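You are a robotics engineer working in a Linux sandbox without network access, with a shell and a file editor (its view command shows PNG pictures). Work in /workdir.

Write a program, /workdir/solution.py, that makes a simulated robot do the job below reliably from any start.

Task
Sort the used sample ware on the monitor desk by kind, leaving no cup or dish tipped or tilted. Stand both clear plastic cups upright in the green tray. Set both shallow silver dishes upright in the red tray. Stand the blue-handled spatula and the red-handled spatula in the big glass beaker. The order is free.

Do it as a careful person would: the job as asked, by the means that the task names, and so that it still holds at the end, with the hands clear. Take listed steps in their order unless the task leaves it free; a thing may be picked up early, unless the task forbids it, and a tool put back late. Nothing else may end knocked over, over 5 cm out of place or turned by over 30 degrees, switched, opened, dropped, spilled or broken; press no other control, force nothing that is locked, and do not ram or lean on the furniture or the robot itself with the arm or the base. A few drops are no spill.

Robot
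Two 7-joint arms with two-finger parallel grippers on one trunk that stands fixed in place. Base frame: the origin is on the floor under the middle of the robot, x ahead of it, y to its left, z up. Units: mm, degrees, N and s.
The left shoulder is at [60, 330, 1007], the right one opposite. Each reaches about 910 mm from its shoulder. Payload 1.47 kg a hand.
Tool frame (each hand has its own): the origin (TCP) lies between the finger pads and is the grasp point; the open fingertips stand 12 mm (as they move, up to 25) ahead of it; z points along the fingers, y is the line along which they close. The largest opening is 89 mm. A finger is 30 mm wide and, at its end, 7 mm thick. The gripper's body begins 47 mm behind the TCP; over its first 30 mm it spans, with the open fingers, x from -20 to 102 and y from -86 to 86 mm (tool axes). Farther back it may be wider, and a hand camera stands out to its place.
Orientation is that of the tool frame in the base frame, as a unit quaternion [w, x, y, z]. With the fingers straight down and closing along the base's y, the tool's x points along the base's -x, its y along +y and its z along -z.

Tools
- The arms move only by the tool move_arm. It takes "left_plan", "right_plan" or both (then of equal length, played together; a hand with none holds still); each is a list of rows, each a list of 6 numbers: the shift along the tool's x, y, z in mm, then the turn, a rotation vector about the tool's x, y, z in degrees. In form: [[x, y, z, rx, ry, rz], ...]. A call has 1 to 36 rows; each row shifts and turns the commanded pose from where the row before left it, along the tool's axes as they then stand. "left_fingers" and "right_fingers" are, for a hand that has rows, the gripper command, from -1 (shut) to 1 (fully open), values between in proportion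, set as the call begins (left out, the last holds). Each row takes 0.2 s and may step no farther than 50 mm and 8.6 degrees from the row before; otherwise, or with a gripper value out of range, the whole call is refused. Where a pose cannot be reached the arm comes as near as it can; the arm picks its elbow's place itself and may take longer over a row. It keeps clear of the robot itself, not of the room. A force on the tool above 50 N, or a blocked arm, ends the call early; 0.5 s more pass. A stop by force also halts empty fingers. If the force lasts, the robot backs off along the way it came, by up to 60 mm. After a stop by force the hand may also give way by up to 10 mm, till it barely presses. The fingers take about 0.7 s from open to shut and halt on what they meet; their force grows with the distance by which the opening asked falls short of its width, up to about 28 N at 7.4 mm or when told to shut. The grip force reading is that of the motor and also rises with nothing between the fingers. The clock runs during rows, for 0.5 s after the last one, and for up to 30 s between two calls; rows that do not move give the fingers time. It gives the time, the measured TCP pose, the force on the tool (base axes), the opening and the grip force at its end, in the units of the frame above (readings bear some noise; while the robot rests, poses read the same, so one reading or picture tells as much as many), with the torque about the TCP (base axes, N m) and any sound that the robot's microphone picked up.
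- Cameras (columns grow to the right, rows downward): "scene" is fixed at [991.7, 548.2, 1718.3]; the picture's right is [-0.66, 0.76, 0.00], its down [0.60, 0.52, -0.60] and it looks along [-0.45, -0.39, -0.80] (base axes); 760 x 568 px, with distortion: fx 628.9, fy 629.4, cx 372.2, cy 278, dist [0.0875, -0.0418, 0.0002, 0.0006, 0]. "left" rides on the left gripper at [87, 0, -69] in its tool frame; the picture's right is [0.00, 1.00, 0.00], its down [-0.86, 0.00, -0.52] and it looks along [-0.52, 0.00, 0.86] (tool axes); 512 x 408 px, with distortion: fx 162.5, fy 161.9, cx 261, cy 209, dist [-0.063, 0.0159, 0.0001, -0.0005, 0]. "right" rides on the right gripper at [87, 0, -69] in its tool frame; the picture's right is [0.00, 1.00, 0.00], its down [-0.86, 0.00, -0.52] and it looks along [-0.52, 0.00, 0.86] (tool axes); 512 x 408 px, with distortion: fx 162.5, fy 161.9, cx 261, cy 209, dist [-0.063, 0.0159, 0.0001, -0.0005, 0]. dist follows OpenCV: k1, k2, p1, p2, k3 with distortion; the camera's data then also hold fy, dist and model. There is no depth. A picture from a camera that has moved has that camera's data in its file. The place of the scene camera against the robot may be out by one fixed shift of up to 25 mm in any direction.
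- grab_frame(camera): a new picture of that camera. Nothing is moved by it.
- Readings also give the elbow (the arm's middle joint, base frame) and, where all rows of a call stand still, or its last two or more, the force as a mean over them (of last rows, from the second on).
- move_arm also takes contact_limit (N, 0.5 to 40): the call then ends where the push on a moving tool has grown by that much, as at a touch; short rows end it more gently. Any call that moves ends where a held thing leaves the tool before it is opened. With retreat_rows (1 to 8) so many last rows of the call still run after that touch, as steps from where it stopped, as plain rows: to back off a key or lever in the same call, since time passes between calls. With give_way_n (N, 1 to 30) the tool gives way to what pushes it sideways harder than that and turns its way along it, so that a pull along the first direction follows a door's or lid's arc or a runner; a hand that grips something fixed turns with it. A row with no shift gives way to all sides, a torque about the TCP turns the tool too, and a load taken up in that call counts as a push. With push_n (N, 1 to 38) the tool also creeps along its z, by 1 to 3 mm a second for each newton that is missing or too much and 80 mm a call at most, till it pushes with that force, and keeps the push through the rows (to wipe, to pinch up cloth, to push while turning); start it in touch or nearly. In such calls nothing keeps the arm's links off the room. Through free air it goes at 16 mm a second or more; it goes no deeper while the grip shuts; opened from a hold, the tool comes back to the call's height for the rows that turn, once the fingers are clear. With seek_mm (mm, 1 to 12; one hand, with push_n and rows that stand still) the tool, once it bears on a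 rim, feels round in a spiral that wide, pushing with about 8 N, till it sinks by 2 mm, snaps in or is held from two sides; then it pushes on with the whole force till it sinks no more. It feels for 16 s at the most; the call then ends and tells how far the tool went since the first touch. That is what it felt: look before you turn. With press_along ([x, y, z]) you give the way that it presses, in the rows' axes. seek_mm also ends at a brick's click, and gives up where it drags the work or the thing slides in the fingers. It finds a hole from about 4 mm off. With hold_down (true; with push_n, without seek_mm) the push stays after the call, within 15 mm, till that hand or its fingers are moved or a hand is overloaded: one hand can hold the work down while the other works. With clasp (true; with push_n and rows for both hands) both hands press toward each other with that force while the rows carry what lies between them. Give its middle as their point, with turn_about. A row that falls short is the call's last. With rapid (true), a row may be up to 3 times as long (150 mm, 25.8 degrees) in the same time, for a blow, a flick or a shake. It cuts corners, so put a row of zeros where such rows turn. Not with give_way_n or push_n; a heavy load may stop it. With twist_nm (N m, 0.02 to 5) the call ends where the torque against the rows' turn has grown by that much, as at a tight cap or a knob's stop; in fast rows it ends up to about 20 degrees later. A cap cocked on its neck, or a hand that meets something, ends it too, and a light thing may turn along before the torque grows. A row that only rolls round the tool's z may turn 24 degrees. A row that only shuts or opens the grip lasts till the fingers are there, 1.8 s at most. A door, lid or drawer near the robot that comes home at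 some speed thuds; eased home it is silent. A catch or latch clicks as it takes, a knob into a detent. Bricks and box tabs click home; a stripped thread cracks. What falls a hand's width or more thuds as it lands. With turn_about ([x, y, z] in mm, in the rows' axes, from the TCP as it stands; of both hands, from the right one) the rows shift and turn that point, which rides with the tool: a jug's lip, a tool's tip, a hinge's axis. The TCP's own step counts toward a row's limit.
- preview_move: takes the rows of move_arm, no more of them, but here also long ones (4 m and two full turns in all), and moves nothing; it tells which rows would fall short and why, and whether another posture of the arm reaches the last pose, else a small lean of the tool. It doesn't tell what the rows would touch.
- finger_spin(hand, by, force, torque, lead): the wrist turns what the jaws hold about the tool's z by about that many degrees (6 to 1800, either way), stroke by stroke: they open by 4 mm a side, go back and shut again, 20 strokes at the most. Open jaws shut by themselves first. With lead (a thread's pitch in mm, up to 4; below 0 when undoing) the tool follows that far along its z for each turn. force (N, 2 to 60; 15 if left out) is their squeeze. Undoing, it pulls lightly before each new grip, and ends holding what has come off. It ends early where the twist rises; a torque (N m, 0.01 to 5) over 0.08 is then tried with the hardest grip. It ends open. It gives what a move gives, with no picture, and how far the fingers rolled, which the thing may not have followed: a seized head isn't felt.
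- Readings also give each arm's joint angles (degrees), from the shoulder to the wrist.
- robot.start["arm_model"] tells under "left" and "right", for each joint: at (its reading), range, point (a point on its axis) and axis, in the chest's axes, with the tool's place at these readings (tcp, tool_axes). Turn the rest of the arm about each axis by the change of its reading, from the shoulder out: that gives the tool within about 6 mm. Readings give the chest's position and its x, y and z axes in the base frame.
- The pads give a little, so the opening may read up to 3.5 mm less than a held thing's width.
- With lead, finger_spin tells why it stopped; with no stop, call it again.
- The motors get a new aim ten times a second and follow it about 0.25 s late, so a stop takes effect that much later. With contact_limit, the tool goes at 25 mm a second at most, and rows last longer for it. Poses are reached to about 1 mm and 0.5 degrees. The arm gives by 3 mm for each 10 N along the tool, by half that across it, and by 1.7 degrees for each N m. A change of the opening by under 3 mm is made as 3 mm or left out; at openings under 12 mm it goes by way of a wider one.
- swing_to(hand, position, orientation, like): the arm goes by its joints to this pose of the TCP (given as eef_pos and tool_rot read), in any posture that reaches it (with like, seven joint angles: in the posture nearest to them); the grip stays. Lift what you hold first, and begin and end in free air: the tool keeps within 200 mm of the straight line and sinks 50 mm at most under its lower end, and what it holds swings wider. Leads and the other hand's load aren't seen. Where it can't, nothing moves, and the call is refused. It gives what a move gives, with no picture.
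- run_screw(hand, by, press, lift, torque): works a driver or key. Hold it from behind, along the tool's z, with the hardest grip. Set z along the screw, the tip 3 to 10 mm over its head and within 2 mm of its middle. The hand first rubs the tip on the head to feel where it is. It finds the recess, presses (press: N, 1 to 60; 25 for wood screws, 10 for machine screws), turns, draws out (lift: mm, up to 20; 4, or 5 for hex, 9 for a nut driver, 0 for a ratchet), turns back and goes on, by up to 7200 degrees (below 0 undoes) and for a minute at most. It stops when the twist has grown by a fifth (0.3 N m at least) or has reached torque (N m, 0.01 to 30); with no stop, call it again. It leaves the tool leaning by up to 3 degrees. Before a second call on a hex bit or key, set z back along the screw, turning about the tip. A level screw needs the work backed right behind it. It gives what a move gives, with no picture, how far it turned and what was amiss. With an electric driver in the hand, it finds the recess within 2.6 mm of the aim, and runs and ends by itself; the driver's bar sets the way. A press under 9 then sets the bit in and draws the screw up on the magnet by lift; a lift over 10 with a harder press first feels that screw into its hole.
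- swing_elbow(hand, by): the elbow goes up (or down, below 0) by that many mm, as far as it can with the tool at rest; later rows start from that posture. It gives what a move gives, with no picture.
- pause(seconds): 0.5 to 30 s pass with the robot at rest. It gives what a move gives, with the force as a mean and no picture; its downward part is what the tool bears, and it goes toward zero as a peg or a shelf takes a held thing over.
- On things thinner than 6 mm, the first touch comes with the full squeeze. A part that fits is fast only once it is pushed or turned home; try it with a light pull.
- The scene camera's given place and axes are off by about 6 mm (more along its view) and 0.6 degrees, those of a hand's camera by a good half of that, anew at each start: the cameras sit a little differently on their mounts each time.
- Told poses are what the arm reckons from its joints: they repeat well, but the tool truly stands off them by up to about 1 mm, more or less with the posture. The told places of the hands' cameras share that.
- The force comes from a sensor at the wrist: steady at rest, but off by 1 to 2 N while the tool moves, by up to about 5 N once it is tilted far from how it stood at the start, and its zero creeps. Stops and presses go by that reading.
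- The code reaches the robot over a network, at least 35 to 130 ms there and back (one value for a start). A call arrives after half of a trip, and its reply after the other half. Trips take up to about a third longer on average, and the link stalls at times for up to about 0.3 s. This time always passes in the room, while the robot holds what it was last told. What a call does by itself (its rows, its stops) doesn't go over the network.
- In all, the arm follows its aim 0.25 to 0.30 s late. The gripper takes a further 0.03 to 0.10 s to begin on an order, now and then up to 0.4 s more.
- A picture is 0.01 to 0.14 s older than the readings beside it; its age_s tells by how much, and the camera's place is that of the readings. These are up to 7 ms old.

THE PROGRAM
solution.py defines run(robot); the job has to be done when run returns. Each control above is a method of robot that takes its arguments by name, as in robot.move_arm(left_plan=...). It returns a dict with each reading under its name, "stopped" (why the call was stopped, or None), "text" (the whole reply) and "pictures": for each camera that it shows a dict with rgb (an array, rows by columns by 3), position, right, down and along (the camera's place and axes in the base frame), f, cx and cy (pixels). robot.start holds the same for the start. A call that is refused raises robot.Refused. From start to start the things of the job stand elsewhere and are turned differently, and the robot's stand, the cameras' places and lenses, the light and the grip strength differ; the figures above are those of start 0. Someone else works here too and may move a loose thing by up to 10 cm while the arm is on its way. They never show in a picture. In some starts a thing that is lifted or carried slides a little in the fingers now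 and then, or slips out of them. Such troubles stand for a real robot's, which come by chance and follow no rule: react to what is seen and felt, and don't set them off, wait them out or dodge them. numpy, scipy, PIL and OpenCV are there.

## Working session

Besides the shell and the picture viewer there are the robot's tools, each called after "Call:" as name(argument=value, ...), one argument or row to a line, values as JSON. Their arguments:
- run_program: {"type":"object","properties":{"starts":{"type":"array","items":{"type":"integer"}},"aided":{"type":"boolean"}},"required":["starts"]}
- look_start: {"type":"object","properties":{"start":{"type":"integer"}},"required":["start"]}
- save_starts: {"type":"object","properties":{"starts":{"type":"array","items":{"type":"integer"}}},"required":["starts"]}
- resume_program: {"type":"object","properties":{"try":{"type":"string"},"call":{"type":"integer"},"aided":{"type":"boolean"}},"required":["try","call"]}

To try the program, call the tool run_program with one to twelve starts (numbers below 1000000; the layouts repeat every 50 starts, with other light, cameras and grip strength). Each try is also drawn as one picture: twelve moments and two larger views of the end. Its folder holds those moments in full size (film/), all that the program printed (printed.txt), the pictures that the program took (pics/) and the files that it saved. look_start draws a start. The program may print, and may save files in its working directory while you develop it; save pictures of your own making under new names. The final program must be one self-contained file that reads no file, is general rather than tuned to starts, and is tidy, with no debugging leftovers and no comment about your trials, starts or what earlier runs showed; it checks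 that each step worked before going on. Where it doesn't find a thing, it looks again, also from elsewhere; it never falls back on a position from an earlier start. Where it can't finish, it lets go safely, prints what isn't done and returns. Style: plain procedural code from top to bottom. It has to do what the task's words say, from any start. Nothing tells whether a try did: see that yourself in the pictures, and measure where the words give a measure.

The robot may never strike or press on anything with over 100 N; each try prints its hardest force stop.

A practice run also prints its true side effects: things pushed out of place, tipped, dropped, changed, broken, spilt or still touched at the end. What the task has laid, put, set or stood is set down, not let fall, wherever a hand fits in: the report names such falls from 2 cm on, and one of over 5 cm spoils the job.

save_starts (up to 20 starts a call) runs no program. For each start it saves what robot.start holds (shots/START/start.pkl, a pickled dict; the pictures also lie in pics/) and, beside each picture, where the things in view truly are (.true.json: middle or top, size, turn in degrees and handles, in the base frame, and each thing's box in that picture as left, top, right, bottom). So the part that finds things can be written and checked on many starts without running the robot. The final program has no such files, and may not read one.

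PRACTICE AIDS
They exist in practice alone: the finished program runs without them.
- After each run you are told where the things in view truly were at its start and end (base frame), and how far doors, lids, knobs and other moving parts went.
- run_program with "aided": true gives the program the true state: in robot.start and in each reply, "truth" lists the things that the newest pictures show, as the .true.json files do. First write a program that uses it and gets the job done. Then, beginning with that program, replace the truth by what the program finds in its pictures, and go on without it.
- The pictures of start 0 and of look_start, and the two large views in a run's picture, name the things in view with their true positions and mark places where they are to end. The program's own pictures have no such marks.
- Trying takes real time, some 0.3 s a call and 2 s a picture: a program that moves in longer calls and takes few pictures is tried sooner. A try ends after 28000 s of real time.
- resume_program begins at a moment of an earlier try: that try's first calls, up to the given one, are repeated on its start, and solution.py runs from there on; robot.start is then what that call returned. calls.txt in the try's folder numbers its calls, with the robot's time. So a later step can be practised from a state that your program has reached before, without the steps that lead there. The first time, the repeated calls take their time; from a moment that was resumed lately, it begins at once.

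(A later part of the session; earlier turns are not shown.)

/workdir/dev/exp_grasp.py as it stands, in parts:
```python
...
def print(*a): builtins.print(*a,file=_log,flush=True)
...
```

```bash
cd /workdir; cat dev/src/p4_act.py; cat dev/src/hooks.py
```

```text
# ---------------------------------------------------------------- moving

def tool_pose(cell, hand):
    """The hand's measured pose."""
    pose = shift(cell.reading[hand + "_eef_pos"])
    pose[:3, :3] = Rotation.from_quat(np.roll(cell.reading[hand + "_tool_rot"], -1)).as_matrix()
    return pose


def joints_of(cell, hand):
    """The arm's measured joint angles."""
    return np.array(cell.reading[hand + "_joint angles"], float)


def apart(pose, other):
    """How far two poses differ, with a degree counted as a millimetre."""
    return norm((pose - other)[:3] * [40, 40, 40, 1])


def move(cell, hand, poses, step=22.0, **options):
    """Go in straight lines through the poses. True if the hand arrived without being stopped."""
    rows, here = [], tool_pose(cell, hand)
    for pose in poses:
        change = inv(here) @ pose
        spin = Rotation.from_matrix(change[:3, :3]).as_rotvec(degrees=True)
        count = int(max(norm(change[:3, 3]) / step, norm(spin) / 7)) + 1
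        for back in turn(spin, -np.arange(count) / count):
            rows.append((np.r_[back[:3, :3] @ change[:3, 3], spin] / count).tolist())
        here = pose
    for first in range(0, len(rows), 36):
        cell.reading = cell.robot.move_arm(**{hand + "_plan": rows[first:first + 36]}, **options)
        if cell.reading["stopped"]:
            return False
    return apart(tool_pose(cell, hand), here) < 5


def grip(cell, hand, gap):
    """Ask for a finger gap and wait for the fingers."""
    cell.reading = cell.robot.move_arm(**{hand + "_plan": [[0.0] * 6] * 3, hand + "_fingers": gap / 44.5 - 1})


def holds(cell, hand, thing):
    """Whether the fingers stand as they do on this thing."""
    return GAPS[thing.kind][2] < cell.reading[hand + "_finger_gap"] < GAPS[thing.kind][3]


def back_off(cell, hand, distance=HOVER):
    """Draw the hand back along its fingers."""
    move(cell, hand, [tool_pose(cell, hand) @ along(Z, -distance)])


def swing(cell, hand, joints):
    """Go by the joints to a posture. True if the arm arrived without being stopped."""
    tool = forward(cell.arms[hand], joints[None])[0][0]
    try:
        cell.reading = cell.robot.swing_to(
            hand=hand, position=tool[:3, 3].tolist(), like=joints.tolist(),
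            orientation=np.roll(Rotation.from_matrix(tool[:3, :3]).as_quat(), 1).tolist())
    except cell.robot.Refused:
        return False
    return not cell.reading["stopped"]


def raise_elbow(cell, hand):
    """Free an arm that was stopped: lift the hand a little and bring the elbow back up."""
    tool = along(Z, 15) @ tool_pose(cell, hand)
    swing(cell, hand, solve(cell.arms[hand], tool[None], joints_of(cell, hand)[None], 20, 0.6)[0][0])


def travel(cell, hand, goal):
    """Swing the empty hand to a posture, by a short way that leaves much room."""
    arm, start = cell.arms[hand], joints_of(cell, hand)
    gap = cell.reading[hand + "_finger_gap"]
    if np.abs(goal - start).max() < 3:
        return True
    ways = [[goal]]
    for lift in (10, 20, 35):
        raised = lift * (np.arange(7) == 1)
        ways += [[start - raised, goal - raised, goal], [start - raised, arm.rest, goal - raised, goal]]
    costs = []
    for way in ways:
        path = np.concatenate([np.linspace(a, b, 24) for a, b in zip([start] + way, way)])
        room = clearance(cell, hand, path, gap, None)
        blocked = room.min() < min(room[0], room[-1], 20) - 25
        costs.append(np.inf if blocked else np.exp(-room / 12).sum() + 0.3 * len(way))
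    if np.isinf(min(costs)):
        return False
    way = ways[int(np.argmin(costs))]
    return all(swing(cell, hand, joints) for a, b in zip([start] + way, way)
               for joints in np.linspace(a, b, 2 + int(np.abs(b - a)[:6].max() / 45))[1:])


def bring(cell, hand, goal):
    """Swing one hand to a posture, with the other arm out of the way."""
    other = "right" if hand == "left" else "left"
    return travel(cell, other, cell.arms[other].rest) and travel(cell, hand, goal)


# ---------------------------------------------------------------- taking and putting

def take(cell, plan):
    """Come in on the thing, correcting the aim by sight, and close the fingers on it."""
    hand, thing, planned = plan.hand, plan.thing, plan.thing.pose
    opening, squeeze = GAPS[thing.kind][:2]
    if not bring(cell, hand, plan.hover):
        return False
    grip(cell, hand, opening)
    for back in (HOVER, 45, 0):
        aim = thing.pose
        tool = aim @ plan.grasp @ along(Z, -back)
        if back > 0:
            move(cell, hand, [tool])
        else:
            move(cell, hand, [tool @ along(Z, -42)])
            move(cell, hand, [tool], step=5, contact_limit=4)
        look(cell, hand)
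        as_planned = apart(thing.pose, planned) < 15 and apart(tool_pose(cell, hand), tool) < 4
        if thing.in_doubt or is_home(thing) or not as_planned:
            back_off(cell, hand, HOVER - back)
            return False
    if apart(thing.pose, aim) < 7:
        grip(cell, hand, squeeze)
        if holds(cell, hand, thing):
            thing.grasp = inv(aim) @ tool_pose(cell, hand)
            return True
        grip(cell, hand, opening)
    back_off(cell, hand)
    thing.in_doubt, thing.views = True, []
    look(cell, hand)
    return False


def carry(cell, hand, thing, to_home):
    """Take the held thing over its place, looking on the way. Gives its set-down pose, or None."""
    plan = plan_carry(cell, hand, joints_of(cell, hand), thing, thing.grasp, to_home)
    if plan is None:
        return None
    end = plan.end
    others = [(other, other.pose) for other in cell.things if other is not thing and other.pose is not None]
    grasp = thing.grasp
    far = norm((plan.route - plan.route[-1])[:, :3, 3], axis=1) > 110
    for leg in (plan.route[far], plan.route[~far]):
        if len(leg) == 0:
            continue
        if not move(cell, hand, leg) or not holds(cell, hand, thing):
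            return None
        look(cell, hand, thing)
        if thing.grasp is not grasp or any(apart(other.pose, pose) > 12 for other, pose in others):
            return None
        if to_home and thing.home.in_doubt:
            return None
    if to_home:
        spots = home_spots(cell, thing)
        offsets = spots - plan.spot
        if len(spots) == 0 or norm(offsets, axis=1).min() > 15:
            return None
        end = shift(offsets[norm(offsets, axis=1).argmin()]) @ end
    return end


def set_down(cell, hand, thing, end):
    """Lower the held thing till it touches. True if it touched where the floor should be."""
    tool = end @ thing.grasp
    above = along(Z, tool_pose(cell, hand)[2, 3] - tool[2, 3]) @ tool
    if not move(cell, hand, [above]):
        return False
    slack = {"dish": 7, "spatula": min(13 + 8 * len(thing.snags), 35)}.get(thing.kind, 13)
    for _ in range(2):
        move(cell, hand, [along(Z, -6) @ tool], step=4, contact_limit=2.5)
        if not holds(cell, hand, thing):
            return False
        if tool_pose(cell, hand)[2, 3] - tool[2, 3] < slack:
            return True
    thing.snags.append(end[:3, 3])
    move(cell, hand, [above])
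    return False


def put(cell, plan):
    """Lift the thing, carry it to its place, let go of it there and see how it stands."""
    hand, thing, placed = plan.hand, plan.thing, None
    move(cell, hand, [along(Z, CARRY_HEIGHTS[0]) @ tool_pose(cell, hand)])
    for attempt in range(7):
        if placed is None and holds(cell, hand, thing):
            if cell.reading["stopped"]:
                raise_elbow(cell, hand)
            look(cell, hand, thing)
            end = carry(cell, hand, thing, plan.to_home and attempt < 4 and not thing.home.in_doubt)
            if end is not None and set_down(cell, hand, thing, end):
                placed = end
    if placed is None and holds(cell, hand, thing):
        move(cell, hand, [along(Z, -200) @ tool_pose(cell, hand)], step=4, contact_limit=3)
    thing.pose, thing.in_doubt, thing.views = placed, True, []
    grip(cell, hand, GAPS[thing.kind][4])
    back_off(cell, hand)
    look(cell, hand)


def run(robot):
    """Sort the ware, then park the arms and say what is not done."""
    cell = SimpleNamespace(robot=robot, reading=robot.start, room=np.zeros(3), things=[],
                           arms={hand: read_arm(robot.start, hand) for hand in SIDE},
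                           mounts={hand: np.eye(4) for hand in SIDE}, random=np.random.default_rng(1))
    for arm in cell.arms.values():
        arm.rest = posture(arm, facing_down([340, 520 * arm.side, 1150], 0, 0)[None])[0]
    for name, kind, colour, home in THINGS:
        home = next((thing for thing in cell.things if thing.name == home), None)
        cell.things.append(SimpleNamespace(name=name, kind=kind, colour=colour, home=home, pose=None,
                                           in_doubt=False, views=[], grasp=None, tries=0, snags=[]))

    survey(cell)
    plan = next_plan(cell)
    while plan is not None:
        plan.thing.tries += 1
        if take(cell, plan):
            put(cell, plan)
        unsure = any(thing.in_doubt for thing in cell.things) or plan.thing.tries > 1 and not is_home(plan.thing)
        plan = None if unsure else next_plan(cell)
        if plan is None:
            survey(cell)
            plan = next_plan(cell)

    for hand, arm in cell.arms.items():
        travel(cell, hand, arm.rest)
    undone = [thing.name for thing in cell.things if thing.home is not None and not is_home(thing)]
    print("Not done: " + ", ".join(undone) if undone else "All the ware is sorted.")

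# ======== development hooks ========
import builtins as _b, pickle as _pk, time as _time, types as _ty, traceback as _tb, sys as _sys
_log=open('log.txt','w');_depth=[0]
np.set_printoptions(suppress=True,precision=1,linewidth=220)
def LOG(*a): _b.print(' '*_depth[0]+' '.join(str(x) for x in a),file=_log,flush=True)
_SH={'sample cup':'cup','tall sample cup':'tall','mixing beaker':'beaker','weighing dish':'dish','lab spatula':'spat','passed tray':'green','rejected tray':'red'}
class _Rob:
    def __init__(s,r): s.r=r;s.start=r.start;s.Refused=r.Refused;s.last_truth=r.start.get('truth',[]);s.pics=[];s.n=0;s.known=[];s.rep=r.start;s.tr()
    def tr(s):
        out=[]
        for t in s.last_truth:
            if t['name'] in _SH and 'centre' in t and 'size' in t:
                k=(_SH[t['name']],*t['centre'],t['yaw'],t['tilt'])
                if not any(k[0]==o[0] and max(abs(a-b) for a,b in zip(k[1:4],o[1:4]))<1.5 and abs(k[5]-o[5])<1.5 for o in s.known): out.append('%s(%d,%d,%d y%d t%d)'%k);s.known.append(k)
        return ' '.join(out)
    def __getattr__(s,name):
        def call(**kw):
            s.n+=1
            try: rep=getattr(s.r,name)(**kw)
            except s.Refused as e: LOG('#%d'%s.n,name,'REFUSED',str(e)[:150]);raise
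            if 'truth' in rep: s.last_truth=rep['truth']
            if name=='grab_frame':
                c=kw['camera'];s.pics.append(dict(cam=c,n=s.n,pic=rep['pictures'][c],truth=rep.get('truth'),rep={k:v for k,v in s.rep.items() if k not in('truth','pictures','text','arm_model')},tag=_TAG[0]));LOG('#%d'%s.n,'pic',len(s.pics)-1,c,s.tr())
            else:
                s.rep=rep;h=kw.get('hand') or ('left' if 'left_plan' in kw else 'right')
                snd=[l[:90] for l in rep['text'].split('\n') if 'sound' in l or 'heard' in l or 'short' in l]
                LOG('#%d'%s.n,'t%.0f'%rep['time_s'],name[:4],h[0],np.round(rep[h+'_eef_pos']).astype(int).tolist(),np.round(rep[h+'_joint angles']).astype(int).tolist() if name=='swing_to' or len(kw.get(h+'_plan',[]))>10 else '','gap',rep[h+'_finger_gap'],('STOP '+rep['stopped'][15:][:70]+' F%s'%rep[h+'_contact_force']) if rep['stopped'] else '',*snd,s.tr())
            return rep
        return call
_TAG=[''];_CUR=[None]
def _wrap(name,show):
    f=globals()[name]
    def g(*a,**k):
        nm=' '.join(x.name if hasattr(x,'name') else x.thing.name if hasattr(x,'thing') else str(x) for x in a if hasattr(x,'name') or hasattr(x,'thing') or isinstance(x,(str,bool)));t0=_time.process_time()
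        if not name.startswith('plan'): LOG('>',name,nm);_TAG[0]=name+' '+nm
        if name=='take': _CUR[0]=a[1].thing
        _depth[0]+=1
        try: r=f(*a,**k)
        finally: _depth[0]-=1
        o=show(r,*a)
        if o is not None: LOG('<',name,nm,o,'(%.0fs)'%(_time.process_time()-t0))
        return r
    globals()[name]=g
_wrap('plan_pick',lambda r,c,t,h:'None' if r is None else f'{r.hand} cost {r.cost:.1f} z {(t.pose@r.grasp)[:3,2]*100} x {(t.pose@r.grasp)[:3,0]*100}')
_wrap('take',lambda r,*a:r);_wrap('put',lambda r,c,p:f'home={is_home(p.thing)} doubt={p.thing.in_doubt}');_wrap('carry',lambda r,*a:'None' if r is None else r[:3,3]);_wrap('set_down',lambda r,*a:r)
_wrap('survey',lambda r,c,*a:' '.join(f'{t.name}:{None if t.pose is None else _note(c,t,t.views)}' for t in c.things)+f' room {c.room}')
def _note(c,t,views):
    p=middle(t,t.pose);s=f'({p[0]:.0f},{p[1]:.0f},{p[2]:.0f} l{lean_of(t.pose):.0f}) r{score(views,t,t.pose[None])[0]:.2f}'
    L=poses_from_truth(_M,c.robot.last_truth)[0].get(t.name if t.kind=='tray' else t.kind,[])
    if L: s+=' e%.0f'%min(norm(middle(t,q)-p) for q in L)
    return s
_track=track
def track(cell,view,t):
    p,n,d=t.pose,len(t.views),t.in_doubt;_track(cell,view,t);a=apart(p,t.pose)
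    if t.in_doubt or d or a>4 or (t is _CUR[0] and t.views and t.views[-1] is view): LOG('   ~',t.name,'DOUBT' if t.in_doubt else '','MOVED %.0f'%a if a>4 else '',_note(cell,t,[view]))
_th=track_held
def track_held(view,t,tool):
    g=t.grasp;_th(view,t,tool)
    if g is not t.grasp: LOG('   ~ SLID',t.name,'%.0f'%apart(g,t.grasp),'lean %.0f'%lean_of(t.pose))
_M=_ty.SimpleNamespace(**globals())
_run=run
def run(robot):
    r=_Rob(robot)
    try: _run(r)
    except Exception: LOG(_tb.format_exc());raise
    finally:
        LOG('cpu %.0f'%_time.process_time());_pk.dump(dict(pics=r.pics,start={k:v for k,v in r.start.items() if k!='pictures'}),open('pics.pkl','wb'))
```

Call:
run_program(
  starts=[73,74,75,76,77,78,79,100],
  aided=true,
)

```text
start 73: the program ran to its end; ended at 480 s after 251 calls; force stops 0; side effects: none; picture: runs/016_start73/film.png
truly, at the start (base frame, mm): tall sample cup middle [679.0, -83.0, 828.0], turned -13.0 degrees; passed tray top [522.0, 434.0, 788.0], turned -117.0 degrees; sample cup middle [675.0, 127.0, 821.0], turned 76.0 degrees; weighing dish middle [544.0, 179.0, 793.0], turned 5.0 degrees; rejected tray top [680.0, -326.0, 788.0], turned 177.0 degrees; weighing dish middle [710.0, -180.0, 793.0], turned -90.0 degrees; lab spatula middle [550.0, -38.0, 791.0], turned -23.0 degrees; mixing beaker middle [771.0, 277.0, 831.0], turned 17.0 degrees; lab spatula middle [525.0, -141.0, 791.0], turned -8.0 degrees
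truly, at the end (base frame, mm): tall sample cup middle [521.0, 385.0, 831.0], turned 140.0 degrees; passed tray top [522.0, 434.0, 788.0], turned -117.0 degrees; sample cup middle [552.0, 465.0, 824.0], turned 106.0 degrees; weighing dish middle [631.0, -308.0, 795.0], turned -6.0 degrees; rejected tray top [680.0, -326.0, 788.0], turned 177.0 degrees; weighing dish middle [723.0, -342.0, 795.0], turned -82.0 degrees; lab spatula middle [778.0, 285.0, 854.0], turned -145.0 degrees; mixing beaker middle [771.0, 277.0, 831.0], turned 17.0 degrees; lab spatula middle [765.0, 266.0, 854.0], turned 50.0 degrees; passed tray middle [522.0, 434.0, 796.0], turned -117.0 degrees; melt flow tester start button middle [569.0, -742.0, 847.0], slid to -0.0 (shut 0.0, open 4.0)
truly, parts that move: die plug knob slides from 0 (shut) to 35 (open) mm: 0 at the start, 0 to 0 on the way, 0 at the end; melt flow tester start button slides from 0 (shut) to 4 (open) mm: -0 at the start, -0 to -0 on the way, -0 at the end; computer power button slides from 0 (shut) to 4 (open) mm: -0 at the start, -0 to -0 on the way, -0 at the end; melt flow tester heat button slides from 0 (shut) to 4 (open) mm: -0 at the start, -0 to -0 on the way, -0 at the end; melt flow tester purge button slides from 0 (shut) to 4 (open) mm: -0 at the start, -0 to -0 on the way, -0 at the end; near chair seat turns from 0 (shut) to 360 (open) degrees: -0 at the start, -0 to -0 on the way, -0 at the end; melt flow tester cut button slides from 0 (shut) to 4 (open) mm: -0 at the start, -0 to -0 on the way, -0 at the end; far chair seat turns from 0 (shut) to 360 (open) degrees: -0 at the start, -0 to -0 on the way, -0 at the end
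All the ware is sorted.

start 74: the program ran to its end; ended at 379 s after 198 calls; force stops 0; side effects: none; picture: runs/016_start74/film.png
truly, at the start (base frame, mm): tall sample cup middle [597.0, -80.0, 828.0], turned 125.0 degrees; passed tray top [459.0, 285.0, 788.0], turned 92.0 degrees; sample cup middle [560.0, 11.0, 821.0], turned 164.0 degrees; weighing dish middle [470.0, 100.0, 793.0], turned -90.0 degrees; rejected tray top [556.0, -368.0, 788.0], turned -66.0 degrees; weighing dish middle [660.0, -180.0, 793.0], turned -90.0 degrees; lab spatula middle [480.0, -20.0, 791.0], turned -90.0 degrees; mixing beaker middle [654.0, 290.0, 831.0], turned -159.0 degrees; lab spatula middle [480.0, -100.0, 791.0], turned 0.0 degrees; die plug knob middle [663.0, -694.0, 1052.0], slid to 0.0 (shut 0.0, open 35.0); melt flow tester start button middle [519.0, -742.0, 847.0], slid to -0.0 (shut 0.0, open 4.0); melt flow tester heat button middle [519.0, -776.0, 847.0], slid to -0.0 (shut 0.0, open 4.0); melt flow tester purge button middle [519.0, -810.0, 847.0], slid to -0.0 (shut 0.0, open 4.0); melt flow tester cut button middle [519.0, -844.0, 847.0], slid to -0.0 (shut 0.0, open 4.0); melt flow tester power switch middle [518.0, -877.0, 846.0], turned to -0.0 degrees (shut 0.0, open 24.0); passed tray middle [459.0, 285.0, 796.0], turned 92.0 degrees
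truly, at the end (base frame, mm): tall sample cup middle [467.0, 325.0, 831.0], turned 65.0 degrees; passed tray top [459.0, 285.0, 788.0], turned 92.0 degrees; sample cup middle [455.0, 248.0, 824.0], turned 104.0 degrees; weighing dish middle [552.0, -323.0, 795.0], turned 150.0 degrees; rejected tray top [556.0, -368.0, 788.0], turned -66.0 degrees; weighing dish middle [562.0, -415.0, 795.0], turned -119.0 degrees; lab spatula middle [655.0, 300.0, 854.0], turned -105.0 degrees; mixing beaker middle [654.0, 290.0, 831.0], turned -159.0 degrees; lab spatula middle [674.0, 299.0, 864.0], turned -102.0 degrees; melt flow tester start button middle [519.0, -742.0, 847.0], slid to -0.0 (shut 0.0, open 4.0); melt flow tester heat button middle [519.0, -776.0, 847.0], slid to -0.0 (shut 0.0, open 4.0); rejected tray middle [556.0, -368.0, 796.0], turned -66.0 degrees; passed tray middle [459.0, 285.0, 796.0], turned 92.0 degrees
truly, parts that move: die plug knob slides from 0 (shut) to 35 (open) mm: 0 at the start, 0 to 0 on the way, 0 at the end; melt flow tester start button slides from 0 (shut) to 4 (open) mm: -0 at the start, -0 to -0 on the way, -0 at the end; melt flow tester heat button slides from 0 (shut) to 4 (open) mm: -0 at the start, -0 to -0 on the way, -0 at the end; melt flow tester purge button slides from 0 (shut) to 4 (open) mm: -0 at the start, -0 to -0 on the way, -0 at the end; melt flow tester cut button slides from 0 (shut) to 4 (open) mm: -0 at the start, -0 to -0 on the way, -0 at the end; melt flow tester power switch turns from 0 (shut) to 24 (open) degrees: -0 at the start, -0 to -0 on the way, -0 at the end; computer power button slides from 0 (shut) to 4 (open) mm: -0 at the start, -0 to -0 on the way, -0 at the end; near chair seat turns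 from 0 (shut) to 360 (open) degrees: -0 at the start, -0 to -0 on the way, -0 at the end
All the ware is sorted.

start 75: the program ran to its end; ended at 432 s after 241 calls; force stops 0; side effects: none; picture: runs/016_start75/film.png
truly, at the start (base frame, mm): tall sample cup middle [633.0, -66.0, 828.0], turned -49.0 degrees; passed tray top [523.0, 334.0, 788.0], turned -10.0 degrees; sample cup middle [675.0, 8.0, 821.0], turned 79.0 degrees; weighing dish middle [520.0, 50.0, 793.0], turned -90.0 degrees; rejected tray top [548.0, -451.0, 788.0], turned 88.0 degrees; weighing dish middle [710.0, -230.0, 793.0], turned -90.0 degrees; lab spatula middle [500.0, -230.0, 791.0], turned -76.0 degrees; mixing beaker middle [739.0, 361.0, 831.0], turned 11.0 degrees; lab spatula middle [639.0, -131.0, 791.0], turned 168.0 degrees; rejected tray middle [548.0, -451.0, 796.0], turned 88.0 degrees
truly, at the end (base frame, mm): tall sample cup middle [564.0, 337.0, 831.0], turned -49.0 degrees; passed tray top [523.0, 334.0, 788.0], turned -10.0 degrees; sample cup middle [486.0, 333.0, 824.0], turned 124.0 degrees; weighing dish middle [534.0, -493.0, 795.0], turned -135.0 degrees; rejected tray top [548.0, -451.0, 788.0], turned 88.0 degrees; weighing dish middle [534.0, -399.0, 795.0], turned -1.0 degrees; lab spatula middle [747.0, 368.0, 855.0], turned -118.0 degrees; mixing beaker middle [739.0, 361.0, 831.0], turned 11.0 degrees; lab spatula middle [734.0, 374.0, 857.0], turned -103.0 degrees; rejected tray middle [548.0, -451.0, 796.0], turned 88.0 degrees; passed tray middle [523.0, 334.0, 796.0], turned -10.0 degrees; die plug knob middle [712.0, -744.0, 1052.0], slid to 0.0 (shut 0.0, open 35.0)
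truly, parts that move: die plug knob slides from 0 (shut) to 35 (open) mm: 0 at the start, 0 to 0 on the way, 0 at the end; melt flow tester start button slides from 0 (shut) to 4 (open) mm: -0 at the start, -0 to -0 on the way, -0 at the end; melt flow tester heat button slides from 0 (shut) to 4 (open) mm: -0 at the start, -0 to -0 on the way, -0 at the end; computer power button slides from 0 (shut) to 4 (open) mm: -0 at the start, -0 to -0 on the way, -0 at the end; near chair seat turns from 0 (shut) to 360 (open) degrees: -0 at the start, -0 to -0 on the way, -0 at the end
All the ware is sorted.

start 76: the program ran to its end; ended at 365 s after 187 calls; force stops 0; side effects: none; picture: runs/016_start76/film.png
truly, at the start (base frame, mm): tall sample cup middle [630.0, 107.0, 828.0], turned 81.0 degrees; passed tray top [562.0, 414.0, 788.0], turned 25.0 degrees; sample cup middle [624.0, 177.0, 821.0], turned 19.0 degrees; weighing dish middle [486.0, 129.0, 793.0], turned -178.0 degrees; rejected tray top [529.0, -319.0, 788.0], turned 21.0 degrees; weighing dish middle [710.0, -130.0, 793.0], turned -90.0 degrees; lab spatula middle [548.0, 21.0, 791.0], turned -147.0 degrees; mixing beaker middle [767.0, 147.0, 831.0], turned -140.0 degrees; lab spatula middle [505.0, -78.0, 791.0], turned 14.0 degrees; passed tray middle [562.0, 414.0, 796.0], turned 25.0 degrees
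truly, at the end (base frame, mm): tall sample cup middle [531.0, 389.0, 831.0], turned 81.0 degrees; passed tray top [562.0, 414.0, 788.0], turned 25.0 degrees; sample cup middle [595.0, 435.0, 824.0], turned 48.0 degrees; weighing dish middle [570.0, -289.0, 795.0], turned 180.0 degrees; rejected tray top [529.0, -319.0, 788.0], turned 21.0 degrees; weighing dish middle [497.0, -351.0, 795.0], turned -177.0 degrees; lab spatula middle [778.0, 148.0, 854.0], turned -159.0 degrees; mixing beaker middle [767.0, 147.0, 831.0], turned -140.0 degrees; lab spatula middle [771.0, 163.0, 859.0], turned -162.0 degrees; melt flow tester start button middle [569.0, -692.0, 847.0], slid to -0.0 (shut 0.0, open 4.0); melt flow tester heat button middle [569.0, -726.0, 847.0], slid to -0.0 (shut 0.0, open 4.0); passed tray middle [562.0, 414.0, 796.0], turned 25.0 degrees; melt flow tester purge button middle [569.0, -760.0, 847.0], slid to -0.0 (shut 0.0, open 4.0)
truly, parts that move: die plug knob slides from 0 (shut) to 35 (open) mm: 0 at the start, 0 to 0 on the way, 0 at the end; melt flow tester start button slides from 0 (shut) to 4 (open) mm: -0 at the start, -0 to -0 on the way, -0 at the end; melt flow tester heat button slides from 0 (shut) to 4 (open) mm: -0 at the start, -0 to -0 on the way, -0 at the end; melt flow tester purge button slides from 0 (shut) to 4 (open) mm: -0 at the start, -0 to -0 on the way, -0 at the end; computer power button slides from 0 (shut) to 4 (open) mm: -0 at the start, -0 to -0 on the way, -0 at the end; melt flow tester cut button slides from 0 (shut) to 4 (open) mm: -0 at the start, -0 to -0 on the way, -0 at the end; melt flow tester power switch turns from 0 (shut) to 24 (open) degrees: -0 at the start, -0 to -0 on the way, -0 at the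 end; near chair seat turns from 0 (shut) to 360 (open) degrees: -0 at the start, -0 to -0 on the way, -0 at the end
All the ware is sorted.

start 77: the program ran to its end; ended at 351 s after 190 calls; force stops 0; side effects: none; picture: runs/016_start77/film.png
truly, at the start (base frame, mm): tall sample cup middle [630.0, -41.0, 828.0], turned -115.0 degrees; passed tray top [522.0, 347.0, 788.0], turned 175.0 degrees; sample cup middle [674.0, 174.0, 821.0], turned 85.0 degrees; weighing dish middle [520.0, 150.0, 793.0], turned -90.0 degrees; rejected tray top [610.0, -361.0, 788.0], turned -40.0 degrees; weighing dish middle [710.0, -130.0, 793.0], turned -90.0 degrees; lab spatula middle [510.0, -18.0, 791.0], turned 61.0 degrees; mixing beaker middle [689.0, 360.0, 831.0], turned 93.0 degrees; lab spatula middle [642.0, 82.0, 791.0], turned 177.0 degrees; passed tray middle [522.0, 347.0, 796.0], turned 175.0 degrees
truly, at the end (base frame, mm): tall sample cup middle [485.0, 361.0, 831.0], turned -177.0 degrees; passed tray top [522.0, 347.0, 788.0], turned 175.0 degrees; sample cup middle [558.0, 338.0, 824.0], turned 89.0 degrees; weighing dish middle [584.0, -321.0, 795.0], turned -120.0 degrees; rejected tray top [610.0, -361.0, 788.0], turned -40.0 degrees; weighing dish middle [635.0, -400.0, 795.0], turned -105.0 degrees; lab spatula middle [700.0, 357.0, 855.0], turned 146.0 degrees; mixing beaker middle [689.0, 360.0, 831.0], turned 93.0 degrees; lab spatula middle [689.0, 371.0, 854.0], turned -105.0 degrees; die plug knob middle [713.0, -644.0, 1052.0], slid to 0.0 (shut 0.0, open 35.0); melt flow tester start button middle [569.0, -692.0, 847.0], slid to -0.0 (shut 0.0, open 4.0); melt flow tester heat button middle [569.0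, -726.0, 847.0], slid to -0.0 (shut 0.0, open 4.0); passed tray middle [522.0, 347.0, 796.0], turned 175.0 degrees; melt flow tester purge button middle [569.0, -760.0, 847.0], slid to -0.0 (shut 0.0, open 4.0)
truly, parts that move: die plug knob slides from 0 (shut) to 35 (open) mm: 0 at the start, 0 to 0 on the way, 0 at the end; melt flow tester start button slides from 0 (shut) to 4 (open) mm: -0 at the start, -0 to -0 on the way, -0 at the end; melt flow tester heat button slides from 0 (shut) to 4 (open) mm: -0 at the start, -0 to -0 on the way, -0 at the end; melt flow tester purge button slides from 0 (shut) to 4 (open) mm: -0 at the start, -0 to -0 on the way, -0 at the end; computer power button slides from 0 (shut) to 4 (open) mm: -0 at the start, -0 to -0 on the way, -0 at the end; melt flow tester cut button slides from 0 (shut) to 4 (open) mm: -0 at the start, -0 to -0 on the way, -0 at the end; melt flow tester power switch turns from 0 (shut) to 24 (open) degrees: -0 at the start, -0 to -0 on the way, -0 at the end; near chair seat turns from 0 (shut) to 360 (open) degrees: -0 at the start, -0 to -0 on the way, -0 at the end
All the ware is sorted.

start 78: the program ran to its end; ended at 341 s after 191 calls; force stops 0; side effects: none; picture: runs/016_start78/film.png
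truly, at the start (base frame, mm): tall sample cup middle [629.0, -44.0, 828.0], turned -43.0 degrees; passed tray top [522.0, 547.0, 788.0], turned 67.0 degrees; sample cup middle [675.0, 114.0, 821.0], turned -2.0 degrees; weighing dish middle [520.0, 150.0, 793.0], turned -90.0 degrees; rejected tray top [553.0, -356.0, 788.0], turned -22.0 degrees; weighing dish middle [710.0, -130.0, 793.0], turned -90.0 degrees; lab spatula middle [567.0, 38.0, 791.0], turned -173.0 degrees; mixing beaker middle [749.0, 257.0, 831.0], turned 42.0 degrees; lab spatula middle [503.0, -75.0, 791.0], turned 30.0 degrees
truly, at the end (base frame, mm): tall sample cup middle [545.0, 576.0, 831.0], turned 77.0 degrees; passed tray top [522.0, 547.0, 788.0], turned 67.0 degrees; sample cup middle [501.0, 511.0, 824.0], turned 87.0 degrees; weighing dish middle [595.0, -386.0, 795.0], turned 104.0 degrees; rejected tray top [553.0, -356.0, 788.0], turned -22.0 degrees; weighing dish middle [521.0, -324.0, 795.0], turned -32.0 degrees; lab spatula middle [763.0, 257.0, 856.0], turned -145.0 degrees; mixing beaker middle [749.0, 257.0, 831.0], turned 42.0 degrees; lab spatula middle [751.0, 268.0, 856.0], turned -127.0 degrees; passed tray middle [522.0, 547.0, 796.0], turned 67.0 degrees; melt flow tester start button middle [569.0, -692.0, 847.0], slid to -0.0 (shut 0.0, open 4.0); melt flow tester heat button middle [569.0, -726.0, 847.0], slid to -0.0 (shut 0.0, open 4.0); rejected tray middle [553.0, -356.0, 796.0], turned -22.0 degrees; melt flow tester purge button middle [569.0, -760.0, 847.0], slid to -0.0 (shut 0.0, open 4.0)
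truly, parts that move: die plug knob slides from 0 (shut) to 35 (open) mm: 0 at the start, 0 to 0 on the way, 0 at the end; melt flow tester start button slides from 0 (shut) to 4 (open) mm: -0 at the start, -0 to -0 on the way, -0 at the end; melt flow tester heat button slides from 0 (shut) to 4 (open) mm: -0 at the start, -0 to -0 on the way, -0 at the end; melt flow tester purge button slides from 0 (shut) to 4 (open) mm: -0 at the start, -0 to -0 on the way, -0 at the end; computer power button slides from 0 (shut) to 4 (open) mm: -0 at the start, -0 to -0 on the way, -0 at the end; melt flow tester cut button slides from 0 (shut) to 4 (open) mm: -0 at the start, -0 to -0 on the way, -0 at the end; melt flow tester power switch turns from 0 (shut) to 24 (open) degrees: -0 at the start, -0 to -0 on the way, -0 at the end; near chair seat turns from 0 (shut) to 360 (open) degrees: -0 at the start, -0 to -0 on the way, -0 at the end
All the ware is sorted.

start 79: the program ran to its end; ended at 407 s after 232 calls; force stops 0; side effects: none; picture: runs/016_start79/film.png
truly, at the start (base frame, mm): tall sample cup middle [614.0, 61.0, 828.0], turned 168.0 degrees; passed tray top [542.0, 458.0, 788.0], turned 145.0 degrees; sample cup middle [620.0, 242.0, 821.0], turned -145.0 degrees; weighing dish middle [520.0, 150.0, 793.0], turned -90.0 degrees; rejected tray top [510.0, -310.0, 788.0], turned 84.0 degrees; weighing dish middle [710.0, -130.0, 793.0], turned -90.0 degrees; lab spatula middle [482.0, -77.0, 791.0], turned -94.0 degrees; mixing beaker middle [752.0, 367.0, 831.0], turned -152.0 degrees; lab spatula middle [611.0, -111.0, 791.0], turned -60.0 degrees; rejected tray middle [510.0, -310.0, 796.0], turned 84.0 degrees
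truly, at the end (base frame, mm): tall sample cup middle [517.0, 487.0, 831.0], turned -163.0 degrees; passed tray top [542.0, 458.0, 788.0], turned 145.0 degrees; sample cup middle [570.0, 432.0, 824.0], turned -175.0 degrees; weighing dish middle [501.0, -265.0, 795.0], turned -14.0 degrees; rejected tray top [510.0, -310.0, 788.0], turned 84.0 degrees; weighing dish middle [522.0, -357.0, 795.0], turned -141.0 degrees; lab spatula middle [763.0, 373.0, 855.0], turned -130.0 degrees; mixing beaker middle [752.0, 367.0, 831.0], turned -152.0 degrees; lab spatula middle [750.0, 378.0, 856.0], turned -116.0 degrees; passed tray middle [542.0, 458.0, 796.0], turned 145.0 degrees; melt flow tester start button middle [569.0, -692.0, 847.0], slid to -0.0 (shut 0.0, open 4.0); melt flow tester heat button middle [569.0, -726.0, 847.0], slid to -0.0 (shut 0.0, open 4.0)
truly, parts that move: die plug knob slides from 0 (shut) to 35 (open) mm: 0 at the start, 0 to 0 on the way, 0 at the end; melt flow tester start button slides from 0 (shut) to 4 (open) mm: -0 at the start, -0 to -0 on the way, -0 at the end; melt flow tester heat button slides from 0 (shut) to 4 (open) mm: -0 at the start, -0 to -0 on the way, -0 at the end; melt flow tester purge button slides from 0 (shut) to 4 (open) mm: -0 at the start, -0 to -0 on the way, -0 at the end; computer power button slides from 0 (shut) to 4 (open) mm: -0 at the start, -0 to -0 on the way, -0 at the end; melt flow tester cut button slides from 0 (shut) to 4 (open) mm: -0 at the start, -0 to -0 on the way, -0 at the end; melt flow tester power switch turns from 0 (shut) to 24 (open) degrees: -0 at the start, -0 to -0 on the way, -0 at the end; near chair seat turns from 0 (shut) to 360 (open) degrees: -0 at the start, -0 to -0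 on the way, -0 at the end
All the ware is sorted.

start 100: the program ran to its end; ended at 361 s after 193 calls; force stops 0; side effects: none; picture: runs/016_start100/film.png
truly, at the start (base frame, mm): tall sample cup middle [673.0, 30.0, 828.0], turned 77.0 degrees; passed tray top [626.0, 530.0, 788.0], turned 72.0 degrees; sample cup middle [638.0, 222.0, 821.0], turned -39.0 degrees; weighing dish middle [520.0, 150.0, 793.0], turned -90.0 degrees; rejected tray top [547.0, -336.0, 788.0], turned -74.0 degrees; weighing dish middle [710.0, -130.0, 793.0], turned -90.0 degrees; lab spatula middle [539.0, -32.0, 791.0], turned -97.0 degrees; mixing beaker middle [517.0, 305.0, 831.0], turned -37.0 degrees; lab spatula middle [604.0, -15.0, 791.0], turned 103.0 degrees
truly, at the end (base frame, mm): tall sample cup middle [647.0, 565.0, 831.0], turned 153.0 degrees; passed tray top [626.0, 530.0, 788.0], turned 72.0 degrees; sample cup middle [610.0, 498.0, 824.0], turned 37.0 degrees; weighing dish middle [550.0, -289.0, 795.0], turned -165.0 degrees; rejected tray top [547.0, -336.0, 788.0], turned -74.0 degrees; weighing dish middle [547.0, -382.0, 795.0], turned -121.0 degrees; lab spatula middle [524.0, 313.0, 856.0], turned -97.0 degrees; mixing beaker middle [517.0, 305.0, 831.0], turned -37.0 degrees; lab spatula middle [510.0, 315.0, 856.0], turned -84.0 degrees; die plug knob middle [713.0, -644.0, 1052.0], slid to 0.0 (shut 0.0, open 35.0); melt flow tester start button middle [569.0, -692.0, 847.0], slid to -0.0 (shut 0.0, open 4.0); melt flow tester heat button middle [569.0, -726.0, 847.0], slid to -0.0 (shut 0.0, open 4.0); melt flow tester purge button middle [569.0, -760.0, 847.0], slid to -0.0 (shut 0.0, open 4.0)
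truly, parts that move: die plug knob slides from 0 (shut) to 35 (open) mm: 0 at the start, 0 to 0 on the way, 0 at the end; melt flow tester start button slides from 0 (shut) to 4 (open) mm: -0 at the start, -0 to -0 on the way, -0 at the end; melt flow tester heat button slides from 0 (shut) to 4 (open) mm: -0 at the start, -0 to -0 on the way, -0 at the end; melt flow tester purge button slides from 0 (shut) to 4 (open) mm: -0 at the start, -0 to -0 on the way, -0 at the end; computer power button slides from 0 (shut) to 4 (open) mm: -0 at the start, -0 to -0 on the way, -0 at the end; melt flow tester cut button slides from 0 (shut) to 4 (open) mm: -0 at the start, -0 to -0 on the way, -0 at the end; melt flow tester power switch turns from 0 (shut) to 24 (open) degrees: -0 at the start, -0 to -0 on the way, -0 at the end; near chair seat turns from 0 (shut) to 360 (open) degrees: -0 at the start, -0 to -0 on the way, -0 at the end
All the ware is sorted.
```

```bash
cd /workdir; cat dev/brief.sh; dev/brief.sh 016 | cut -c1-220 | head -120
```

```text
#!/bin/bash
# brief.sh RUN : unusual events of each start
for d in /workdir/runs/$1_start*; do echo "== $(basename $d) surveys $(grep -c '> survey' $d/log.txt) $(tail -1 $d/log.txt | cut -c1-60)"
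grep -h "SLID\|left the tool\|take.* False\|set_down.* False\|< carry.*\(None\|False\)\|REFUSED\|heard\|home=False\|Error\|STOP.*\(blocked\|above\|limit\)" $d/log.txt | grep -v "plan_pick\|< survey" | cut -c1-150 | head -${2:-12}; done
== 016_start100 surveys 2 cpu 102
== 016_start73 surveys 3 cpu 169
  #39 t79 move l [570, 108, 897] [53, 13, -26, 122, -24, 32, 67] gap 31.1 STOP 12 (left hand): the held thing left the tool; the commanded pose is no 
 < carry left tall cup True None (1s)
< put tall cup home=False doubt=True (1s)
< take second dish False (1s)
== 016_start74 surveys 2 cpu 110
< take blue spatula False (1s)
    ~ SLID red spatula 8 lean 82
== 016_start75 surveys 3 cpu 114
 < carry right red spatula False [594.7  36.3 791. ] (2s)
< put red spatula home=False doubt=False (3s)
== 016_start76 surveys 2 cpu 126
== 016_start77 surveys 2 cpu 85
== 016_start78 surveys 2 cpu 82
== 016_start79 surveys 3 cpu 105
< put second dish home=False doubt=True (0s)
```

```bash
cd /workdir; grep -n -B22 -A14 "put second dish home=False" runs/016_start79/log.txt | cut -c1-230; echo ------; grep -n -B10 -A10 "left the tool" runs/016_start73/log.txt | cut -c1-230; cat runs/016_start73/printed.txt; ls runs/016_start73
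```

```text
99-> take second dish
100- #69 t132 swin l [340, 520, 1150] [24, -35, -37, 110, -20, 99, -12] gap 68.0  
101- #70 t134 swin r [562, -348, 1116] [25, 0, -18, 96, -21, 80, -9] gap 88.8  
102- #71 t136 swin r [649, -72, 918] [29, 32, 1, 84, -23, 61, -4] gap 88.8  
103- #72 t138 move r [649, -71, 917]  gap 22.4  
104- #73 t139 move r [649, -71, 919]  gap 22.4  
105- #74 pic 22 right 
106-    ~ second dish   (710,-132,792 l0) r0.61 e2
107- #75 t141 move r [665, -86, 857]  gap 22.4  
108- #76 pic 23 right 
109-    ~ second dish   (710,-132,792 l0) r0.59 e2
110- #77 t142 move r [665, -87, 854]  gap 22.4  
111- #78 t144 move r [676, -98, 815]  gap 22.4  
112- #79 pic 24 right 
113-    ~ second dish   (710,-132,792 l0) r0.60 e2
114- #80 t146 move r [676, -97, 815]  gap 6.4  
115-< take second dish True (1s)
116-> put second dish
117- #81 t147 move r [675, -98, 852]  gap 0.0  dish(714,-135,795 y-95 t3)
118- #82 t148 move r [675, -98, 853]  gap 14.8  dish(714,-134,793 y-95 t0)
119- #83 t150 move r [649, -72, 955]  gap 14.8  
120- #84 pic 25 right 
121:< put second dish home=False doubt=True (0s)
122-> survey 
123- #85 t153 swin r [554, -344, 1136] [16, -2, -8, 94, -21, 82, -10] gap 14.8  
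124- #86 t154 swin r [339, -520, 1150] [24, -35, -37, 110, -21, 99, -11] gap 14.8  
125- #87 t157 swin l [544, 377, 985] [21, 3, -28, 111, 1, 67, 83] gap 68.0  
126- #88 pic 26 left 
127- #89 t160 swin l [673, 366, 985] [22, 33, -37, 75, 19, 78, -14] gap 68.0  
128- #90 pic 27 left 
129- #91 t161 swin l [567, 460, 1040] [23, 0, -37, 108, 0, 60, -8] gap 68.0  
130- #92 t163 swin l [470, 440, 1020] [22, -34, -36, 142, -20, 43, -1] gap 68.0  
131- #93 pic 28 left 
132- #94 t165 swin l [536, 421, 1033] [20, -10, -29, 119, -7, 57, 37] gap 68.0  
133- #95 t167 swin l [601, 330, 1000] [22, 14, -25, 96, 6, 72, 76] gap 68.0  
134- #96 pic 29 left 
135- #97 t170 swin l [560, 170, 1000] [20, 5, -6, 107, 10, 63, -60] gap 68.0  
------
39- #33 t69 move l [663, -74, 896]  gap 70.0  
40- #34 t72 move l [678, -83, 858]  gap 70.0  
41- #35 pic 10 left 
42-    ~ tall cup   (678,-83,828 l0) r0.46 e1
43- #36 t74 move l [678, -83, 858]  gap 38.1  
44-< take tall cup True (1s)
45-> put tall cup
46- #37 t75 move l [678, -84, 895]  gap 38.1  tall(678,-84,865 y-13 t0)
47- #38 pic 11 left 
48- > carry left tall cup True
49:  #39 t79 move l [570, 108, 897] [53, 13, -26, 122, -24, 32, 67] gap 31.1 STOP 12 (left hand): the held thing left the tool; the commanded pose is no F[0.2, 0.1, -0.1] tall(590,106,807 y8 t82) dish(542,181,793 y6 t0)
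50- < carry left tall cup True None (1s)
51- #40 t80 move l [569, 108, 897]  gap 59.8  tall(629,104,803 y167 t88) dish(541,183,793 y6 t0)
52- #41 t82 move l [525, 93, 997]  gap 59.8  tall(631,104,803 y174 t88)
53- #42 pic 12 left 
54-< put tall cup home=False doubt=True (1s)
55-> survey 
56- #43 t84 swin l [524, 355, 985] [36, -2, -38, 116, -1, 66, 88] gap 59.8  
57- #44 pic 13 left 
58- #45 t87 swin l [470, 440, 1020] [22, -34, -36, 142, -20, 43, -1] gap 59.8  
59- #46 pic 14 left 
All the ware is sorted.
calls.txt
film
film.png
log.txt
pics
pics.pkl
printed.txt
solution.py
```

View /workdir/runs/016_start73/film.png

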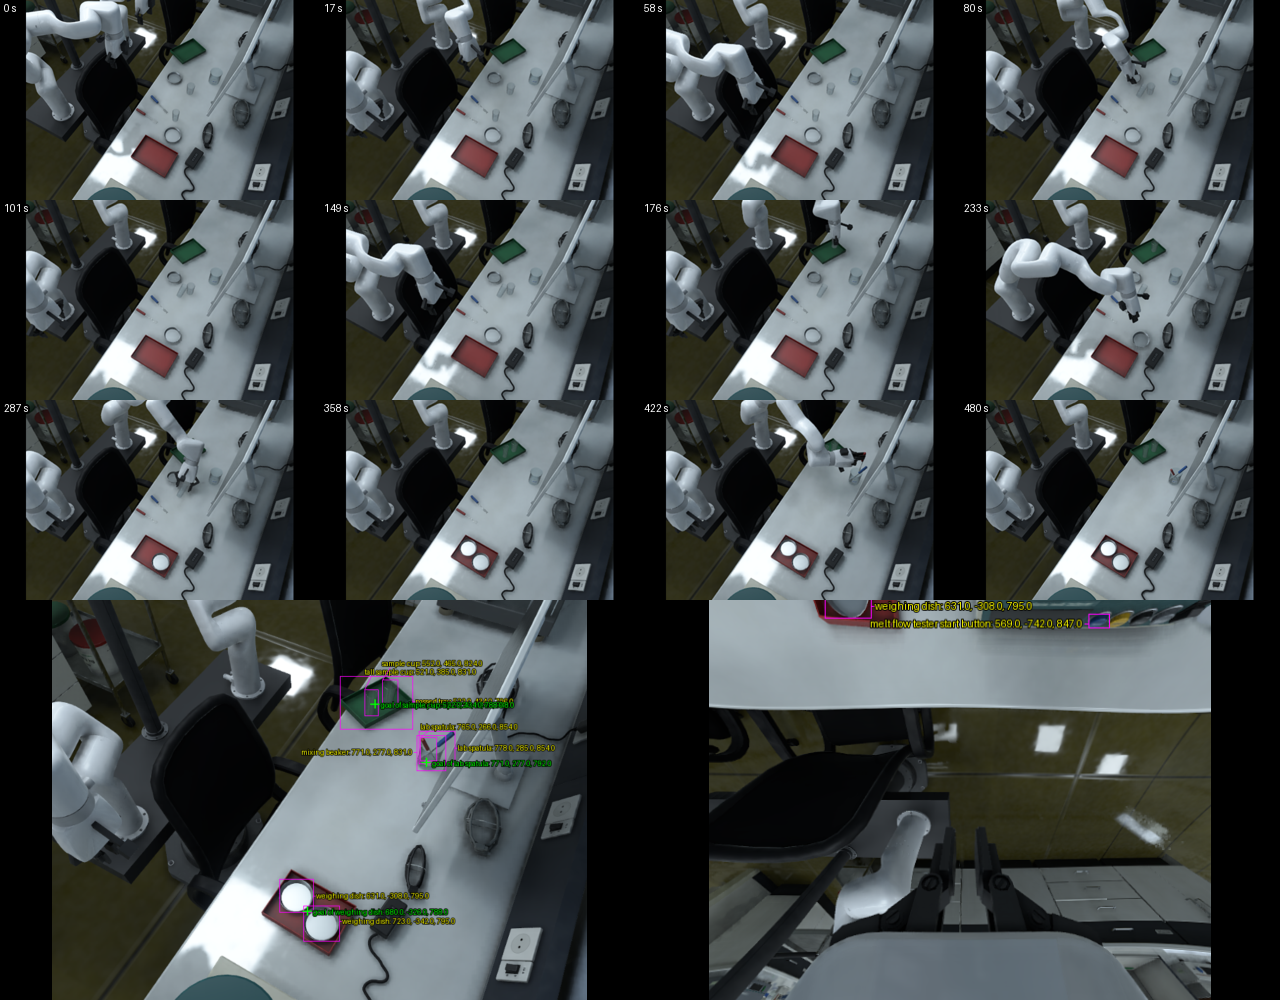

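```bash
cd /workdir; export OMP_NUM_THREADS=1; cat /tmp/sub.py; cat dev/src/p1_head.py dev/src/p2_vision.py dev/src/p3_plan.py dev/src/p4_act.py > /tmp/final.py
awk 'length>118{print FILENAME": "FNR": "length}' dev/src/p[1-4]*.py
python - <<'E'
import ast,re,cv2,numpy as np
s=open('/tmp/final.py').read();t=ast.parse(s)
names=[n.name for n in t.body if isinstance(n,ast.FunctionDef)]
for n in t.body:
    if isinstance(n,ast.Assign):
        names+=[x.id for tg in n.targets for x in ast.walk(tg) if isinstance(x,ast.Name)]
print([n for n in names if len(re.findall(r'\b'+n+r'\b',s))<2])
print(cv2.__version__)
im=np.zeros((400,500),np.float32)
for N in (0,30000,40000):
    try: print(N,cv2.remap(im,np.zeros((N,9),np.float32),np.zeros((N,9),np.float32),cv2.INTER_LINEAR).shape)
    except Exception as e: print(N,'ERR',str(e)[:100])
E
python -m pyflakes /tmp/final.py 2>&1 | head
```

```text
def sub(f,a,b):
    f='/workdir/dev/src/'+f;s=open(f).read();assert s.count(a)==1,(f,a,s.count(a));open(f,'w').write(s.replace(a,b))
dev/src/p2_vision.py: 80: 120
dev/src/p3_plan.py: 15: 124
dev/src/p3_plan.py: 125: 121
['run']
4.12.0
0 ERR OpenCV(4.12.0) /io/opencv/modules/imgproc/src/imgwarp.cpp:1703: error: (-215:Assertion failed) !_map
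30000 (30000, 9)
40000 ERR OpenCV(4.12.0) /io/opencv/modules/imgproc/src/imgwarp.cpp:1713: error: (-215:Assertion failed) dst.c
python3.13: No module named pyflakes
```

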